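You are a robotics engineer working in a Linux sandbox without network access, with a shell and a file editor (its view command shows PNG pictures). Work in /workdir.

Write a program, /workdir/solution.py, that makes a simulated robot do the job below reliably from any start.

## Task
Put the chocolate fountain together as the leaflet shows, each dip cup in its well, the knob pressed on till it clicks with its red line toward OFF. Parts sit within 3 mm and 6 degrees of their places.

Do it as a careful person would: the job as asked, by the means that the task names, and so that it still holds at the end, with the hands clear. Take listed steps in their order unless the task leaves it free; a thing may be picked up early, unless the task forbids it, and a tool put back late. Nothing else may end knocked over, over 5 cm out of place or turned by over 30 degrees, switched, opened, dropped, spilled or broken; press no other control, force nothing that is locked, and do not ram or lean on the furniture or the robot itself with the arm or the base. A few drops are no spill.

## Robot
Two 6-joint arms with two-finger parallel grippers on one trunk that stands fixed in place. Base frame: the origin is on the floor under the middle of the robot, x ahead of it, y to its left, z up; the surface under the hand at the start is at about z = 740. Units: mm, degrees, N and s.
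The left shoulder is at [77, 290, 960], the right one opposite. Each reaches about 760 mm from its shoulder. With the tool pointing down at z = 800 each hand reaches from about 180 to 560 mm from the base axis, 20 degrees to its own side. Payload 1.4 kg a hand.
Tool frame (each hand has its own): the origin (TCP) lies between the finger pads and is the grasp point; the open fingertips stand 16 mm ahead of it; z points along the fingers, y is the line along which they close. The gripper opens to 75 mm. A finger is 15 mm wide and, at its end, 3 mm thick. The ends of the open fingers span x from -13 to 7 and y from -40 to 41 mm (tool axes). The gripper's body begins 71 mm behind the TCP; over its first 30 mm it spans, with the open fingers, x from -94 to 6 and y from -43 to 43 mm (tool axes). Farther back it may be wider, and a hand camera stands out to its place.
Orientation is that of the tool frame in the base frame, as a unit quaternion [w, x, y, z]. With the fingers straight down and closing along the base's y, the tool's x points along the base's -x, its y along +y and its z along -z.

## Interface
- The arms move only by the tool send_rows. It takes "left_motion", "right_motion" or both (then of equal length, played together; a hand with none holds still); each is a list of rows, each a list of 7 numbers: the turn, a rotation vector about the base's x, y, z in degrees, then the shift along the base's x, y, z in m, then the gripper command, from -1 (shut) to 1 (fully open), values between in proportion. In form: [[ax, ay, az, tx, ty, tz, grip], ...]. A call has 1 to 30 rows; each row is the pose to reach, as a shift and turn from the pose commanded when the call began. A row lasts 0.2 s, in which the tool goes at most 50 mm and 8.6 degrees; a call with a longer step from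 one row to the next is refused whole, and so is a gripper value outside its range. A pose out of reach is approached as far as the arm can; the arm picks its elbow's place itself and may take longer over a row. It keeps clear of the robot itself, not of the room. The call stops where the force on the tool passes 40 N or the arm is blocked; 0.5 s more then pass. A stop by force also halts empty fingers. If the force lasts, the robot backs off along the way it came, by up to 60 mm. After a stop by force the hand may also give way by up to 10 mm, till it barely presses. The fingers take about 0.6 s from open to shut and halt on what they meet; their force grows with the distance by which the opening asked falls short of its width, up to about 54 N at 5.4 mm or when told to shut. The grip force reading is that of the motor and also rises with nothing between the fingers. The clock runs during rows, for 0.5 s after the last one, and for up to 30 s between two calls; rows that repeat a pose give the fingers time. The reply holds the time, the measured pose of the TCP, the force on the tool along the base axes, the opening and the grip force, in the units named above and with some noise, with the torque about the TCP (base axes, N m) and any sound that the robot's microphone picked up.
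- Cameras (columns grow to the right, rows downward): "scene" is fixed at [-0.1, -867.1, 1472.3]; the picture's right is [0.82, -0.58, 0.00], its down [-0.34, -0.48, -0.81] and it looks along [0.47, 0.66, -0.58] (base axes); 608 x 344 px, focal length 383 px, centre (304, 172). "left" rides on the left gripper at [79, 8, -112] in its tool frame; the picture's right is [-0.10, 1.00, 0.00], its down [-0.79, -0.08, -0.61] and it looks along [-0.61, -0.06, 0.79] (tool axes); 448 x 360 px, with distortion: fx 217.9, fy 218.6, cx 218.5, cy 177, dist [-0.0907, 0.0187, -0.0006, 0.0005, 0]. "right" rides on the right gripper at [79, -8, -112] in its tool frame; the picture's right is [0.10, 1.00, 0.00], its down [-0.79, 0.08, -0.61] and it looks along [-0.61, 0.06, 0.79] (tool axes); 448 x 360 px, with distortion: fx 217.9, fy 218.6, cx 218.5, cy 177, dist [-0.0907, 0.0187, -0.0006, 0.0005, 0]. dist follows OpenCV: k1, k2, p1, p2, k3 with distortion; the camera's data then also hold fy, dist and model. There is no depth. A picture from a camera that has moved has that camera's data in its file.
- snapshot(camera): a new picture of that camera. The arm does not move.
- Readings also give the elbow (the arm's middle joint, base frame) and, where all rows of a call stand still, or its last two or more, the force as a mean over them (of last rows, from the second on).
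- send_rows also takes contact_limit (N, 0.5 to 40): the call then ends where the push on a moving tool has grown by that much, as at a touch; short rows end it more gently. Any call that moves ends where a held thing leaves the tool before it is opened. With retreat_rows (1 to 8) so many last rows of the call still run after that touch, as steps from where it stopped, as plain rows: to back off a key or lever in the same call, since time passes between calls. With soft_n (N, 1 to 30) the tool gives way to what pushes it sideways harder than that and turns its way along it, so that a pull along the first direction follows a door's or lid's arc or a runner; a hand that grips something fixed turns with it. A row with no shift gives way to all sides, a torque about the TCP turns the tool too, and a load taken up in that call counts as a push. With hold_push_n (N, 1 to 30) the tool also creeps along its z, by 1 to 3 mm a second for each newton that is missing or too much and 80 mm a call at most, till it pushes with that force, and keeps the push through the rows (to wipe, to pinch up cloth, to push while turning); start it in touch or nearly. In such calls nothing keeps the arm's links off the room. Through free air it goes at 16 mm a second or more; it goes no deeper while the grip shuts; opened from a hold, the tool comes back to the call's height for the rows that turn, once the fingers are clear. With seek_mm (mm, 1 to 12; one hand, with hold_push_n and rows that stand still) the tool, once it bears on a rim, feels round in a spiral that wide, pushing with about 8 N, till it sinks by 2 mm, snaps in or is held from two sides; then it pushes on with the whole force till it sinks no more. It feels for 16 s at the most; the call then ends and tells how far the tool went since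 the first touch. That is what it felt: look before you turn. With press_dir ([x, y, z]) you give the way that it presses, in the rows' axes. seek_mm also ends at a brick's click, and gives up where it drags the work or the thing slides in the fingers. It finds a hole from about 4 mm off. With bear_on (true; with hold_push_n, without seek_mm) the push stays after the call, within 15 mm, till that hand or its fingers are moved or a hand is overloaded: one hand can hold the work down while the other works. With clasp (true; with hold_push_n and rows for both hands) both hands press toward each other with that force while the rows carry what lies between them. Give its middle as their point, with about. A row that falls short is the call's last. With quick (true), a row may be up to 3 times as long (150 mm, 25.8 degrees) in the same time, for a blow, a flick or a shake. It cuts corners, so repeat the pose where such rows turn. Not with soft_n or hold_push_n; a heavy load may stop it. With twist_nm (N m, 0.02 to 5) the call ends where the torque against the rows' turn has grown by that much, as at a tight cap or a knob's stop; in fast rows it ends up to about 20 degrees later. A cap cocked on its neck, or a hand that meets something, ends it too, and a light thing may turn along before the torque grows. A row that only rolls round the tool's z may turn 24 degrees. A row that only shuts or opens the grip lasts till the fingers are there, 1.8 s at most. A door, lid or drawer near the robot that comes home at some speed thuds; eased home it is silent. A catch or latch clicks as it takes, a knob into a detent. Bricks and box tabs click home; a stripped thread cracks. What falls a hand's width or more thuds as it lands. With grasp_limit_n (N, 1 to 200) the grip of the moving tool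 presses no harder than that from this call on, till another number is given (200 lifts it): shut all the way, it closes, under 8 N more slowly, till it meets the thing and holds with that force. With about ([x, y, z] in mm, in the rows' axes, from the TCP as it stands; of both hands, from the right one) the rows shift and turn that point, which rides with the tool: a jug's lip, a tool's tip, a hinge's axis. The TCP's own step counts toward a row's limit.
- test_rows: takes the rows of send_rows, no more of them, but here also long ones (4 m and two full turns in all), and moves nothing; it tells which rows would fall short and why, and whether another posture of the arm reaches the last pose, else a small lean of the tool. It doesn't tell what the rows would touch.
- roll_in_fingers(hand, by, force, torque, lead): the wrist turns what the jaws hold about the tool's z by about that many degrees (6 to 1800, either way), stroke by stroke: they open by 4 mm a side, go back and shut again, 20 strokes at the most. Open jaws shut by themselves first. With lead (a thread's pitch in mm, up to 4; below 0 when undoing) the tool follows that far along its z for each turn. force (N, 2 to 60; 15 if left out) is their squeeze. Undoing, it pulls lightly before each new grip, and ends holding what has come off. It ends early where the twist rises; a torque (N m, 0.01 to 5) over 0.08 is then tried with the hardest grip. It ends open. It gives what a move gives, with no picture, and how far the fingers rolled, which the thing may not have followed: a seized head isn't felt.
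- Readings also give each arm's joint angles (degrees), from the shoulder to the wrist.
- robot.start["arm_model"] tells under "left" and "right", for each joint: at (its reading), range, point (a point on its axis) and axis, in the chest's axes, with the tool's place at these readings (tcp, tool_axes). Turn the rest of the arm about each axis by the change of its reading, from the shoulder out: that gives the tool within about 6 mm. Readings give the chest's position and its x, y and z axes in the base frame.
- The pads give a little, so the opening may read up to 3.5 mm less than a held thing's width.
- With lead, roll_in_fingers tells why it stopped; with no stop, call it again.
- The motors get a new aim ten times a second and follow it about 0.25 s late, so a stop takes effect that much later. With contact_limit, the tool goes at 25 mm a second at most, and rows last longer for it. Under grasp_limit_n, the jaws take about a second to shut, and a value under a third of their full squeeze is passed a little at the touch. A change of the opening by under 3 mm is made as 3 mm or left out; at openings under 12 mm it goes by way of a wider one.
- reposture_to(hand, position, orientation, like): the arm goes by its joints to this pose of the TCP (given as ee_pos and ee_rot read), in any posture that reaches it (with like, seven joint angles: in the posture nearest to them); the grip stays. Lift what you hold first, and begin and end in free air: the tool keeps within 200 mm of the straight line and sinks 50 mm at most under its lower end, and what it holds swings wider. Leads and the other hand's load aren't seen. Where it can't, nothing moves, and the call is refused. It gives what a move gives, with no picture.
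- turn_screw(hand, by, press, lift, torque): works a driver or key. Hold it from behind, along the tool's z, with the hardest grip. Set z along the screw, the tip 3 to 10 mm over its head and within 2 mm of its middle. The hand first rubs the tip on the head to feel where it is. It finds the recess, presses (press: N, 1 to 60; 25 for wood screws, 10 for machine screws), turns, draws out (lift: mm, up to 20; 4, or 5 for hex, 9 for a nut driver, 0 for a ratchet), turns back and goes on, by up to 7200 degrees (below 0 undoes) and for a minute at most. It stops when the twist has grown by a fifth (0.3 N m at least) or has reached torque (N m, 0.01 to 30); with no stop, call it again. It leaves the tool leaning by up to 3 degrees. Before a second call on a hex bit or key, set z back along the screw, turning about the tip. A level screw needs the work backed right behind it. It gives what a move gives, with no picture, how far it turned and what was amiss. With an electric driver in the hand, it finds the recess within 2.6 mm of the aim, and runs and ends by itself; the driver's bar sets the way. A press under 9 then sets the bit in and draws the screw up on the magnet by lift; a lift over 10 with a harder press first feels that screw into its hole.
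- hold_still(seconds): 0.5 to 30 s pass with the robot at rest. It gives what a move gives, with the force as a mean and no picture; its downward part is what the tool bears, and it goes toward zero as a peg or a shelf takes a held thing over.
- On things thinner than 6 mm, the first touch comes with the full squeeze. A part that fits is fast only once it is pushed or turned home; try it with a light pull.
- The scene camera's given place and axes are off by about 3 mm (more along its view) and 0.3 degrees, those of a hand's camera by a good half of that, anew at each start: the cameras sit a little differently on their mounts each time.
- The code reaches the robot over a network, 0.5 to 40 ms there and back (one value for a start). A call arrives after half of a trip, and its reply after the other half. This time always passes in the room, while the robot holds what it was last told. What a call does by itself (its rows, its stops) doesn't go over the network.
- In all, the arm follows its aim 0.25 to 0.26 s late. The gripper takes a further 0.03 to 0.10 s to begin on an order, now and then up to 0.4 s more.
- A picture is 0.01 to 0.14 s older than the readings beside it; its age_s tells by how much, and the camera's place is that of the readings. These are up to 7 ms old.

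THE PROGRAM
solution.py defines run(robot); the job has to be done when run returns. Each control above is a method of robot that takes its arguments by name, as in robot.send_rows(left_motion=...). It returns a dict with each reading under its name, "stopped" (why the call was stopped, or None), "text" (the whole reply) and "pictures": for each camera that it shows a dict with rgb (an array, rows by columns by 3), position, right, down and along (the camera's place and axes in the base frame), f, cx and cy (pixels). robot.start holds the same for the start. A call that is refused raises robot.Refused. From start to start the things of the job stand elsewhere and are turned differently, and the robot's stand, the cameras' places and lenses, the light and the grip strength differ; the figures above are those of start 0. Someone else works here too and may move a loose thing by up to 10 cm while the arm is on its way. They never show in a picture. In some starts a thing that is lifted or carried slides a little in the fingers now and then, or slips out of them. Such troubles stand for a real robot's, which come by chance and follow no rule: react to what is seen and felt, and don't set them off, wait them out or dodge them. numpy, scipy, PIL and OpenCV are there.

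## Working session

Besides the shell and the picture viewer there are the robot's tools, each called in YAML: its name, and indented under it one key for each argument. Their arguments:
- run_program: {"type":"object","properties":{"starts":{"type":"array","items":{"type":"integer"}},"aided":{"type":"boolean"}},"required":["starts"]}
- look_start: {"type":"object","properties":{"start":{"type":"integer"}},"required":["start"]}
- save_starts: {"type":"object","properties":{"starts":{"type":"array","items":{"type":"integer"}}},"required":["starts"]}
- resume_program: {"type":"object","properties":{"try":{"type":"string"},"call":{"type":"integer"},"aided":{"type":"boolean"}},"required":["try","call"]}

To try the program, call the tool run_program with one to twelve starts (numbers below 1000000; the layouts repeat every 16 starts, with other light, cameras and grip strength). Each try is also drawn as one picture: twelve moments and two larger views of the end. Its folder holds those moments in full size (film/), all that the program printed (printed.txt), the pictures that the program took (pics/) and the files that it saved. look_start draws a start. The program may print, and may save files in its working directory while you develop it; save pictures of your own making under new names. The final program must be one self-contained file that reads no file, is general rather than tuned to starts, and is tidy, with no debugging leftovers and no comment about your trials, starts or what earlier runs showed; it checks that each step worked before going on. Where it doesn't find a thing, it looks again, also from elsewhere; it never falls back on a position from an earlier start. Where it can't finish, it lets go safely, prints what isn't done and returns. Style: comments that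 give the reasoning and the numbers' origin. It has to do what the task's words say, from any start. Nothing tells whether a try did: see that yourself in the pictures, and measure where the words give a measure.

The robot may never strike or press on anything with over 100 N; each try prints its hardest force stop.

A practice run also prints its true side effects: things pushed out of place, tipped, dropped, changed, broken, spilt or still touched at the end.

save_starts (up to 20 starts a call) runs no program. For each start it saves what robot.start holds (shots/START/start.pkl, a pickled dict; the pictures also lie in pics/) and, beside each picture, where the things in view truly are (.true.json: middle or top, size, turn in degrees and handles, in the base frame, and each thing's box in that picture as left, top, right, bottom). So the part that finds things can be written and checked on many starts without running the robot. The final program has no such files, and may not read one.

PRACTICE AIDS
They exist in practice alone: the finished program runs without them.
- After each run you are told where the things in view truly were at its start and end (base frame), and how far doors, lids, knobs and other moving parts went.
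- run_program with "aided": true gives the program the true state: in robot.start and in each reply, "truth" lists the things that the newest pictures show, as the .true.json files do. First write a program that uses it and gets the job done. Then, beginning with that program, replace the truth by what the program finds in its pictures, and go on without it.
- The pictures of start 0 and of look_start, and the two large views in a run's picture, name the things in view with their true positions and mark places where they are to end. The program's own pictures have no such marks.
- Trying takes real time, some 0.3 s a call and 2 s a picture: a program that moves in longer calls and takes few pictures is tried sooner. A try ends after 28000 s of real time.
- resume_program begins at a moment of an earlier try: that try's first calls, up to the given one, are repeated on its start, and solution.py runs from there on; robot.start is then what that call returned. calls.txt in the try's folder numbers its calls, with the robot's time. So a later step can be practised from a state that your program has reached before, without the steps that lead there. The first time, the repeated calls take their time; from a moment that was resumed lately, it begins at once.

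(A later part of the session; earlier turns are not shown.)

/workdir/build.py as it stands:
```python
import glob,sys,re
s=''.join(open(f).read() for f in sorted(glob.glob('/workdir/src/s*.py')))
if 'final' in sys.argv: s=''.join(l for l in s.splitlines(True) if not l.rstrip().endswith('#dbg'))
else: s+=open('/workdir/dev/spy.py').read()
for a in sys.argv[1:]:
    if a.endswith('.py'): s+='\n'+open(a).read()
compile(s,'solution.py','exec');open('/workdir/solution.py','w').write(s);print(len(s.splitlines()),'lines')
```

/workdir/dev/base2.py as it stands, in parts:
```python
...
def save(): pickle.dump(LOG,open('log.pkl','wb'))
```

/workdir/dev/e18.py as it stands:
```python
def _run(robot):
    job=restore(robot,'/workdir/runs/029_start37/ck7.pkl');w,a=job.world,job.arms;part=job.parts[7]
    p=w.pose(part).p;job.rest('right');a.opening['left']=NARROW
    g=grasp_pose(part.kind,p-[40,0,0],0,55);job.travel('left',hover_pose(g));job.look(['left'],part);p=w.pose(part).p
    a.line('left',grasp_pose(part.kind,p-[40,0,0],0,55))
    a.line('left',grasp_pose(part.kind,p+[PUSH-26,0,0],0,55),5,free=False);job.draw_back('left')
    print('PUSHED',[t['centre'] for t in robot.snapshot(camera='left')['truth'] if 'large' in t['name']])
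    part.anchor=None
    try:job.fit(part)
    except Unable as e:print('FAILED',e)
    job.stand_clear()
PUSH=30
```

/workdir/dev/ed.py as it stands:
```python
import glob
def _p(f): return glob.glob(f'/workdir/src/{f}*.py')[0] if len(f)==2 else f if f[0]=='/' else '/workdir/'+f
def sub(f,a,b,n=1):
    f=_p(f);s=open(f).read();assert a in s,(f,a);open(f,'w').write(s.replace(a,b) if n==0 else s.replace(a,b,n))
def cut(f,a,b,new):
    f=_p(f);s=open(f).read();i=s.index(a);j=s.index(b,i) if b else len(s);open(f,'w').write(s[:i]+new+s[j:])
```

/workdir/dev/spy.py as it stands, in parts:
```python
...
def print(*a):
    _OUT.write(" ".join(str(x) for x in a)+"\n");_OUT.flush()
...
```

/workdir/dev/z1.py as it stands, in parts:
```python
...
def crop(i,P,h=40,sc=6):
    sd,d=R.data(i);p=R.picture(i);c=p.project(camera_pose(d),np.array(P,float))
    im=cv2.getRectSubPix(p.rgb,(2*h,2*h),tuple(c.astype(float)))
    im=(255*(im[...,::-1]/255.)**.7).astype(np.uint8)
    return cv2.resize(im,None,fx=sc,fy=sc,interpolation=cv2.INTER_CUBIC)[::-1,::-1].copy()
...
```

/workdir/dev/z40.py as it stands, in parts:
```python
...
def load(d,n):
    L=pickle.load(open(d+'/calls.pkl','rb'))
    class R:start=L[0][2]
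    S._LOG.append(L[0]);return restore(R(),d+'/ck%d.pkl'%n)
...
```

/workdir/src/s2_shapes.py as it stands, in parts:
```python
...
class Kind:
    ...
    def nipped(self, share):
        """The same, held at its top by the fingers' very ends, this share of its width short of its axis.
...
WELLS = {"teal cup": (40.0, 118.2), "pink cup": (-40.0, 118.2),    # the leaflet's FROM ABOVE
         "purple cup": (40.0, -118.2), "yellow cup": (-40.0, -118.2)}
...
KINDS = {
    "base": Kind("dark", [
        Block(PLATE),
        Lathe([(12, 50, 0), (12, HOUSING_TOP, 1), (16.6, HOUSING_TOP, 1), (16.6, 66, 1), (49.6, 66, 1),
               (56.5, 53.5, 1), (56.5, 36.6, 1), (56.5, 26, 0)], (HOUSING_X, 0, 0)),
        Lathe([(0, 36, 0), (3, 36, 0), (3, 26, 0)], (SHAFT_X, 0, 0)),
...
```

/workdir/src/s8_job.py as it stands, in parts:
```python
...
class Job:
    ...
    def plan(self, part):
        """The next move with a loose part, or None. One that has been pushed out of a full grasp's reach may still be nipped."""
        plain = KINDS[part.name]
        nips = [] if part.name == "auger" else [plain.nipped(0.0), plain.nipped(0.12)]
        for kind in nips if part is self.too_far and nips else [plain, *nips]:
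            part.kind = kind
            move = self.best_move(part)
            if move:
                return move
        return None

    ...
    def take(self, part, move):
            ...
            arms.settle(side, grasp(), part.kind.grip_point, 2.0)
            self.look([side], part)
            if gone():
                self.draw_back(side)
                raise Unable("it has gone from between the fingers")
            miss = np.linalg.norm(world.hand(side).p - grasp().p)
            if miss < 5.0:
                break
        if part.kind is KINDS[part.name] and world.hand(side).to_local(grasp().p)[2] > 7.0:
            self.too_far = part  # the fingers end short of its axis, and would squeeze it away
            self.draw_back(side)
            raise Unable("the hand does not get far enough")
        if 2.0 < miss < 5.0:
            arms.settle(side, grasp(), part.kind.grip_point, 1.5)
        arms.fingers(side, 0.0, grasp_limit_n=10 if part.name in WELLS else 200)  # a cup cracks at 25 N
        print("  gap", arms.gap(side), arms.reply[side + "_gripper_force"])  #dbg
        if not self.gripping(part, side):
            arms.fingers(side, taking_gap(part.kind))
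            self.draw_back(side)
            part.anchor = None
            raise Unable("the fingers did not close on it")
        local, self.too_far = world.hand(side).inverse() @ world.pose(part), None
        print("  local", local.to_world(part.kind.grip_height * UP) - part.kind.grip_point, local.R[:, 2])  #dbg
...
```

View /workdir/v/a.png

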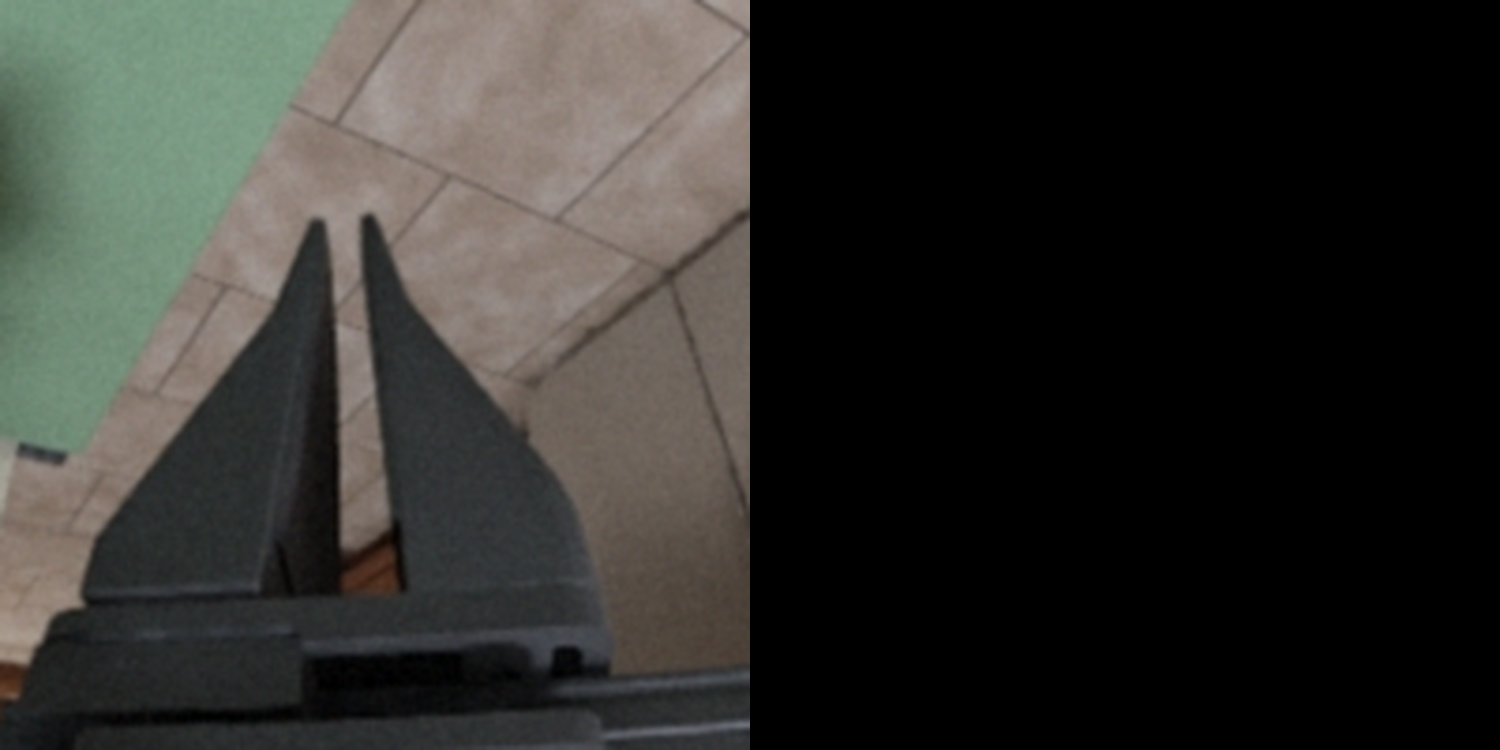

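```bash
cd /workdir; ls runs/051_start37/pics | grep png | tr '\n' ' ' | cut -c1-900; python3 - <<'E'
import pickle,glob
from PIL import Image
L=pickle.load(open('runs/051_start37/calls.pkl','rb'))
snaps=[i for i,c in enumerate(L) if c[0]=='snapshot'];print(snaps[:30])
import json,numpy as np
def find(i):
    p=L[i][2]['pictures']['left']['position']
    return min(glob.glob('runs/051_start37/pics/*_left.json'),key=lambda f:np.linalg.norm(np.array(json.load(open(f))['position'])-p))[:-5]+'.png'
o=Image.new('RGB',(1500,750))
for k,i in enumerate((40,47)):print(find(i));o.paste(Image.open(find(i)).crop((124,70,324,270)).resize((750,750),Image.LANCZOS),(750*k,0))
o.save('v/a.png')
E
```

```text
231_left.png 233_left.png 237_left.png 241_left.png 242_right.png 244_left.png 245_right.png 247_left.png 248_right.png 250_left.png 251_right.png 253_left.png 254_right.png 257_left.png 258_right.png 261_left.png 266_left.png 270_left.png 274_left.png 278_left.png 280_left.png 282_left.png 290_left.png 291_right.png 293_left.png 294_right.png 296_left.png 297_right.png 299_left.png 300_right.png 302_left.png 303_right.png 305_left.png 306_right.png 310_left.png 311_right.png 313_left.png 314_right.png 316_left.png 317_right.png 319_left.png 320_right.png 322_left.png 323_right.png 325_left.png 326_right.png 330_left.png 331_right.png 333_left.png 334_right.png 336_left.png 337_right.png 339_left.png 340_right.png 342_left.png 343_right.png 345_left.png 346_right.png 350_left.png 351_right.png 353_left.png 354_right.png 356_left.png 357_right.png 359_left.png 360_right.png 362_left.png 3
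[2, 6, 9, 10, 12, 13, 15, 16, 18, 19, 21, 22, 24, 25, 28, 32, 36, 40, 43, 45, 47, 54, 55, 57, 58, 60, 61, 63, 64, 66]
runs/051_start37/pics/274_left.png
runs/051_start37/pics/282_left.png
```

View /workdir/v/a.png

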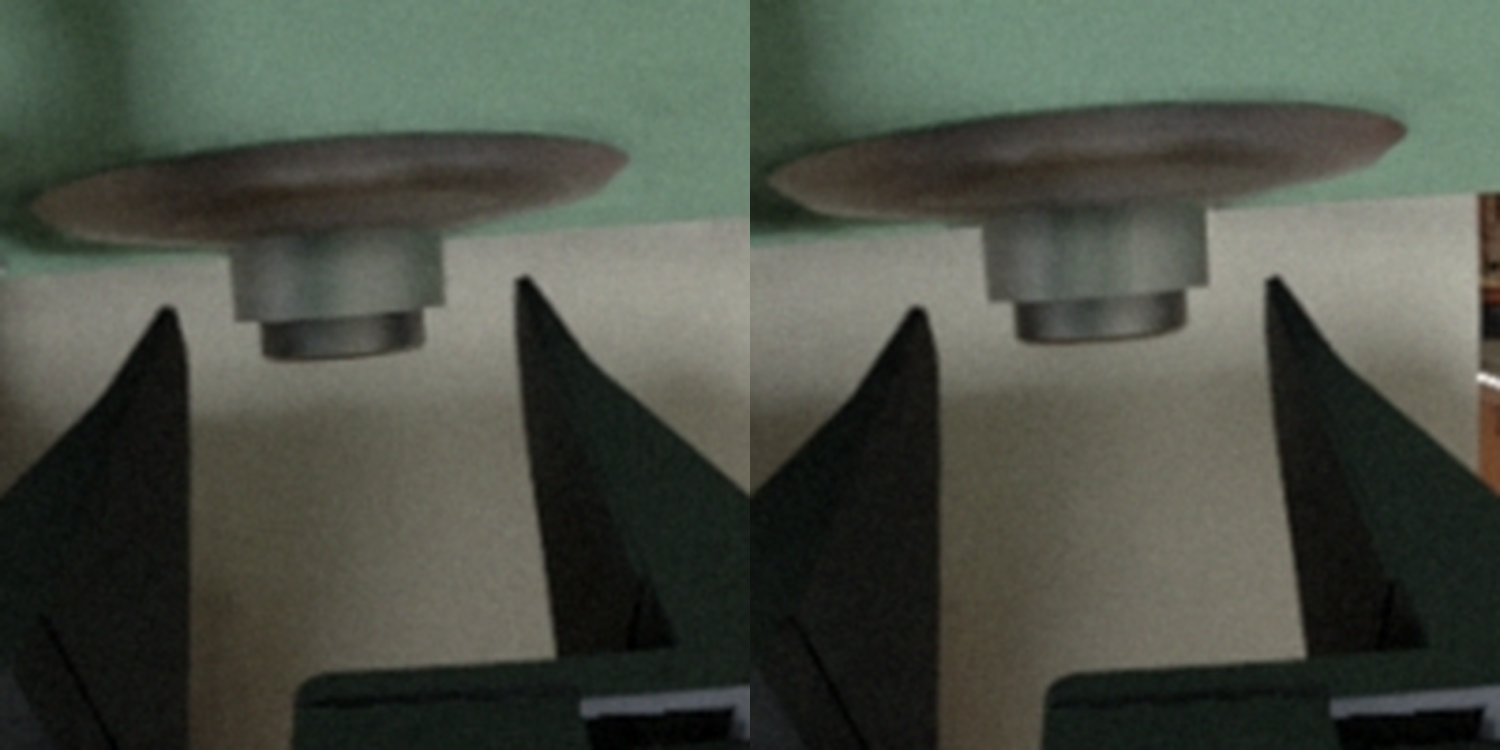

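```bash
cd /workdir/dev; PYTHONPATH=. python3 - <<'E'
from ed import *
sub('s8','[plain.nipped(0.0), plain.nipped(0.12)]','[plain.nipped(share) for share in (-0.14, 0.0, 0.12)]')
sub('s8','''        if part.kind is KINDS[part.name] and world.hand''','''        nipping = part.kind is not KINDS[part.name]
        if not nipping and world.hand''')
sub('s8','grasp_limit_n=10 if part.name in WELLS else 200)','grasp_limit_n=10 if nipping or part.name in WELLS else 200)')
E
cd ..; python3 build.py dev/e18.py
```

```text
2258 lines
```

resume_program:
  try: "029_start37"
  call: 199
  aided: true

```text
start 37: the program ran to its end; ended at 827 s after 244 calls; force stops 0; side effects: none; picture: runs/052_start37/film.png
truly, at the start (base frame, mm): fountain base middle [506.0, -70.0, 777.0], turned -90.0 degrees; fountain basin middle [375.0, 205.0, 769.0], turned 100.0 degrees; long tower sleeve middle [566.0, 150.0, 762.0], turned -68.0 degrees; large fountain tier middle [752.0, 290.0, 756.0], turned 6.0 degrees; short tower sleeve middle [392.0, 362.0, 755.0], turned -152.0 degrees; medium fountain tier middle [330.0, -339.0, 756.0], turned -10.0 degrees; short tower sleeve middle [357.0, -174.0, 755.0], turned 140.0 degrees; small fountain tier middle [366.0, -528.0, 756.0], turned 140.0 degrees; fountain auger middle [604.0, -447.0, 864.0], turned -104.0 degrees; fountain crown middle [326.0, 68.0, 753.0], turned -21.0 degrees; pink dip cup middle [493.0, -421.0, 763.0], turned -21.0 degrees; teal dip cup middle [466.0, -535.0, 763.0], turned -168.0 degrees; yellow dip cup middle [438.0, -337.0, 763.0], turned -137.0 degrees; purple dip cup middle [552.0, -298.0, 763.0], turned 39.0 degrees; control knob middle [339.0, -52.0, 749.0], turned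 -25.0 degrees; auger holder middle [604.0, -447.0, 770.0], turned -104.0 degrees
truly, at the end (base frame, mm): fountain base middle [506.0, -70.0, 777.0], turned -90.0 degrees; fountain basin middle [524.0, -70.0, 835.0], turned 64.0 degrees; long tower sleeve middle [523.0, -70.0, 878.0], turned -91.0 degrees; large fountain tier middle [784.0, 296.0, 756.0], turned 4.0 degrees; short tower sleeve middle [392.0, 362.0, 755.0], turned -152.0 degrees; medium fountain tier middle [330.0, -339.0, 756.0], turned -10.0 degrees; short tower sleeve middle [357.0, -174.0, 755.0], turned 140.0 degrees; small fountain tier middle [366.0, -528.0, 756.0], turned 140.0 degrees; fountain auger middle [604.0, -447.0, 864.0], turned -104.0 degrees; fountain crown middle [326.0, 68.0, 753.0], turned -21.0 degrees; pink dip cup middle [467.0, 48.0, 775.0], turned 38.0 degrees; teal dip cup middle [546.0, 47.0, 775.0], turned -105.0 degrees; yellow dip cup middle [465.0, -187.0, 775.0], turned -106.0 degrees; purple dip cup middle [544.0, -188.0, 775.0], turned 51.0 degrees; control knob middle [440.0, -69.0, 775.0], turned -91.0 degrees; auger holder middle [604.0, -447.0, 770.0], turned -104.0 degrees
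```

```bash
cd /workdir; grep -v "jump\|JUMP" runs/052_start37/out.txt | cut -c1-170 | head -50
```

```text
  #2 l0.76 base 0.00 rest [-0.1 -1.3 -0.1] | large  0.76/115 nudge [3.9 1.5 0.  0.  0. ] seat [ 226.  362. -152.] lean 0.0 | err [-2.  2. -0.] tilt 0 
PUSHED [[767.0, 290.0, 756.0]]
large tier 307.1
  MISSING ['large tier']
large  1.32
  direct 467.7 take [   3787.6 1000000. ] leave [9.4 7.5]
  plan 467.7 left [ 59.1  -0.9 322.6] None
  sightings []
  #28 l0.67 base 0.00 rest [-0.  -0.  -0.1] | large  0.67/127 nudge [-0.8 -1.2  0.   0.   0. ] seat [ 241.   362.5 -152. ] lean 0.0 | err [-2.   2.5 -0. ] tilt 0 
  settle 3 [-5.   0.8  4.2] [ 0.   0.6 -0.1]
  #32 l0.75 base 0.00 rest [ 3.4  1.8 -6. ] | large  0.75/82 nudge [-0.5 -1.2  0.   0.   0. ] seat [ 241.3  362.4 -152. ] lean 0.0 | err [-1.7  2.4 -0. ] tilt 0 
  settle 3 [-11.6   4.7   3.9] [-0.5 -1.  -0.1]
  #36 l0.83 base 0.00 rest [ 6.7 -0.4 -7.7] | large  0.83/100 nudge [-0.5 -1.2  0.   0.   0. ] seat [ 241.3  362.4 -152. ] lean 0.0 | err [-1.7  2.4 -0. ] tilt 0 
  settle 3 [-12.5   0.5  -0.2] [-0.4 -1.4 -0.1]
  #40 l0.77 base 0.00 rest [ 4.4  1.3 -9.5] | large  0.77/107 nudge [-0.5 -1.2  0.   0.   0. ] seat [ 241.3  362.4 -152. ] lean 0.0 | err [-1.7  2.4 -0. ] tilt 0 
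  UNABLE the hand does not get far enough
large tier 366.2
  direct 402.7 take [   2030.4 1000000. ] leave [4.9 2.7]
  plan 402.7 left [ 60.8   6.3 317. ] None
  sightings []
  #43 l0.77 base 0.00 rest [ 0.1  0.5 -0.7] | large  0.77/129 nudge [-1.3 -2.3  0.   0.   0. ] seat [ 240.5  361.3 -152. ] lean 0.0 | err [-2.5  1.3 -0. ] tilt 0 
  settle 1 [-1.8 -0.1  0.9] [ 0.2 -0.5 -0.3]
  #45 l0.82 base 0.00 rest [-1.8 -0.7 -7.2] | large  0.82/114 nudge [-1.1 -2.3  0.   0.   0. ] seat [ 240.7  361.4 -152. ] lean 0.0 | err [-2.3  1.4 -0. ] tilt 0 
  settle 3 [-5.4 -0.7  3.4] [ 0.  -0.2  0. ]
  #49 l0.82 base 0.00 rest [ 3.7  0.8 -8.1] | large  0.82/107 nudge [-1.1 -2.3  0.   0.   0. ] seat [ 240.7  361.4 -152. ] lean 0.0 | err [-2.3  1.4 -0. ] tilt 0 
  settle 3 [-9.2  1.6  0.6] [ 0.1 -0.9  0.2]
  #53 l0.81 base 0.00 rest [ 3.3 -0.1 -7.2] | large  0.81/110 nudge [-1.1 -2.3  0.   0.   0. ] seat [ 240.7  361.4 -152. ] lean 0.0 | err [-2.3  1.4 -0. ] tilt 0 
  gap 0.0 12.6
  UNABLE the fingers did not close on it
large tier 391.4
  MISSING ['large tier']
large  0.93
  direct 7324.4 take [   9594.3 1000000. ] leave [5.  2.8]
  plan 7324.4 left [ 64.2  -0.5 321.7] None
  direct 538.8 take [   8289.8 1000000. ] leave [4.6 1.9]
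  plan 538.8 left [ 62.1  -0.6 318.4] None
  sightings []
  #78 l0.74 base 0.00 rest [-0.3  0.2 -0. ] | large  0.74/126 nudge [-0.6  0.5  0.   0.   0. ] seat [ 253.9  365.  -152. ] lean 0.0 | err [-3.1  1.  -0. ] tilt 0 
  settle 3 [-2.6  1.3 10.8] [0.1 0.8 0. ]
  #82 l0.78 base 0.00 rest [ 3.3 -1.4 -8.2] | large  0.78/113 nudge [-0.2  0.6  0.   0.   0. ] seat [ 254.3  365.1 -152. ] lean 0.0 | err [-2.7  1.1 -0. ] tilt 0 
  settle 3 [-15.1  -0.4  -3.3] [-0.3 -0.9 -0.2]
  #86 l0.69 base 0.00 rest [ 2.5 -0.7 -7.8] | large  0.69/83 nudge [-0.2  0.6  0.   0.   0. ] seat [ 254.3  365.1 -152. ] lean 0.0 | err [-2.7  1.1 -0. ] tilt 0 
  settle 3 [-13.5   1.   -1. ] [-0.1 -1.5 -0.2]
  #90 l0.74 base 0.00 rest [  4.4  -0.6 -10.2] | large  0.74/82 nudge [-0.2  0.6  0.   0.   0. ] seat [ 254.3  365.1 -152. ] lean 0.0 | err [-2.7  1.1 -0. ] tilt 0 
  gap 0.0 15.6
  UNABLE the fingers did not close on it
large tier 469.2
  MISSING ['large tier']
large  1.65
  direct 9352.3 take [  10624.4 1000000. ] leave [5.  2.8]
```

```bash
cd /workdir && cat build.py && wc -l src/*.py && sed -n 1,140p src/s1_kin.py
```

```text
import glob,sys,re
s=''.join(open(f).read() for f in sorted(glob.glob('/workdir/src/s*.py')))
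if 'final' in sys.argv: s=''.join(l for l in s.splitlines(True) if not l.rstrip().endswith('#dbg'))
else: s+=open('/workdir/dev/spy.py').read()
for a in sys.argv[1:]:
    if a.endswith('.py'): s+='\n'+open(a).read()
compile(s,'solution.py','exec');open('/workdir/solution.py','w').write(s);print(len(s.splitlines()),'lines')
   163 src/s1_kin.py
   193 src/s2_shapes.py
   117 src/s3_picture.py
   311 src/s4_world.py
   241 src/s5_find.py
   218 src/s6_plan.py
   160 src/s7_arm.py
   749 src/s8_job.py
  2152 total
import collections
import functools
import itertools

import cv2
import numpy as np
from numpy.lib.stride_tricks import sliding_window_view
from scipy.optimize import minimize
from scipy.spatial.distance import cdist
from scipy.spatial.transform import Rotation

TABLE_Z = 740.0
UP = np.array([0.0, 0.0, 1.0])
SIDES = ("left", "right")


# ---------------------------------------------------------------- geometry

def turn(vector):
    """Rotation matrix of a rotation vector in degrees."""
    return cv2.Rodrigues(np.radians(np.asarray(vector, float)))[0]


def turn_vector(matrix):
    return Rotation.from_matrix(matrix).as_rotvec(degrees=True)


def about_z(angle):
    return turn([0.0, 0.0, angle])


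def wrap(angle):
    return (angle + 180.0) % 360.0 - 180.0


def bearing(vector):
    return float(np.degrees(np.arctan2(vector[1], vector[0])))


def unit(vectors):
    return vectors / (np.linalg.norm(vectors, axis=-1, keepdims=True) + 1e-12)


class Pose:
    """A frame: origin p in mm, axes as the columns of R."""

    def __init__(self, p, R=None):
        self.p = np.array(p, float)
        self.R = np.eye(3) if R is None else np.array(R, float)

    def __matmul__(self, other):
        return Pose(self.p + self.R @ other.p, self.R @ other.R)

    def inverse(self):
        return Pose(-self.R.T @ self.p, self.R.T)

    def to_world(self, points):
        return np.asarray(points, float) @ self.R.T + self.p

    def to_local(self, points):
        return (np.asarray(points, float) - self.p) @ self.R

    def shifted(self, shift):
        return Pose(self.p + shift, self.R)

    def twisted(self, twist):
        """Shifted by twist[:3] and turned by twist[3:] about its own origin."""
        return Pose(self.p + twist[:3], turn(twist[3:]) @ self.R)

    def twist_to(self, other):
        return np.r_[other.p - self.p, turn_vector(other.R @ self.R.T)]

    def nudged(self, twist):
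        """Like twisted, for a twist given in this frame's own axes."""
        return self @ Pose(twist[:3], turn(twist[3:]))

    def leverage(self):
        """Maps a small nudge of this frame to a twist about the base's origin."""
        arm = np.radians(np.cross(self.p, self.R.T).T)
        return np.block([[self.R, arm], [np.zeros((3, 3)), self.R]])

    def lean(self):
        return float(np.degrees(np.arccos(np.clip(self.R[2, 2], -1.0, 1.0))))


def tool_axes(heading, tilt):
    """Jaws level, fingers tilted from straight down toward the heading."""
    return about_z(heading) @ turn([0.0, -tilt, 0.0]) @ np.diag([-1.0, 1.0, -1.0])


# -------------------------------------------------------------- kinematics

class Chain:
    """One arm's kinematics. Lengths and joint ranges are those of arm_model.

    The angles are: heading of the arm's plane, shoulder, elbow and wrist
    pitch (as the robot reads them), side swing and roll of the wrist.
    """

    SHOULDER, UPPER, FORE, WRIST, HAND, TCP_OFFSET = 20.0, 264.0, 252.3, 73.9, 166.4, 44.0
    STRAIGHT = 13.76  # elbow reading at which upper arm and forearm are in line
    LOW = np.array([-140.0, -88.0, 8.0, -88.0, -88.0, -118.0])
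    HIGH = np.array([140.0, 118.0, 175.0, 88.0, 88.0, 118.0])

    def __init__(self, foot):
        self.foot = np.array(foot, float)

    def frames(self, q, errors=None):
        """The foot's frame, the frame after each joint, and the TCP's pose.

        errors holds a nudge for each of the first seven.
        """
        steps = ((self.foot, [0, 0, 0]),
                 ([0, 0, 0], [0, 0, q[0]]),
                 ([self.SHOULDER, 0, 0], [0, q[1] - 90.0, 0]),
                 ([self.UPPER, 0, 0], [0, q[2] - self.STRAIGHT, 0]),
                 ([self.FORE, 0, 0], [0, q[3] + self.STRAIGHT, 0]),
                 ([self.WRIST, 0, 0], [0, 0, q[4]]),
                 ([0, 0, 0], [q[5], 0, 0]))
        frame, frames = Pose([0, 0, 0]), []
        for link, (shift, rotation) in enumerate(steps):
            frame = frame @ Pose(shift, turn(rotation))
            if errors is not None:
                frame = frame.nudged(errors[link])
            frames.append(frame)
        tool = Pose([self.HAND, 0, -self.TCP_OFFSET], [[0, 0, 1], [0, 1, 0], [-1, 0, 0]])
        return frames + [frame @ tool]

    def pose(self, q):
        return self.frames(q)[-1]

    def solve(self, pose):
        """Elbow-up joint angles for a TCP pose. The farther it is out of reach, the more the elbow is overbent."""
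        wrist = pose.to_world([-self.TCP_OFFSET, 0.0, -self.HAND]) - self.foot
        heading = bearing(wrist)
        axes = about_z(-heading) @ pose.R
        pitch = np.degrees(np.arctan2(-axes[2, 2], axes[0, 2]))
        swing = np.degrees(np.arcsin(np.clip(axes[1, 2], -1.0, 1.0)))
        jaws = about_z(-swing) @ turn([0.0, -pitch, 0.0]) @ axes[:, 1]
        roll = np.degrees(np.arctan2(jaws[2], jaws[1]))
```

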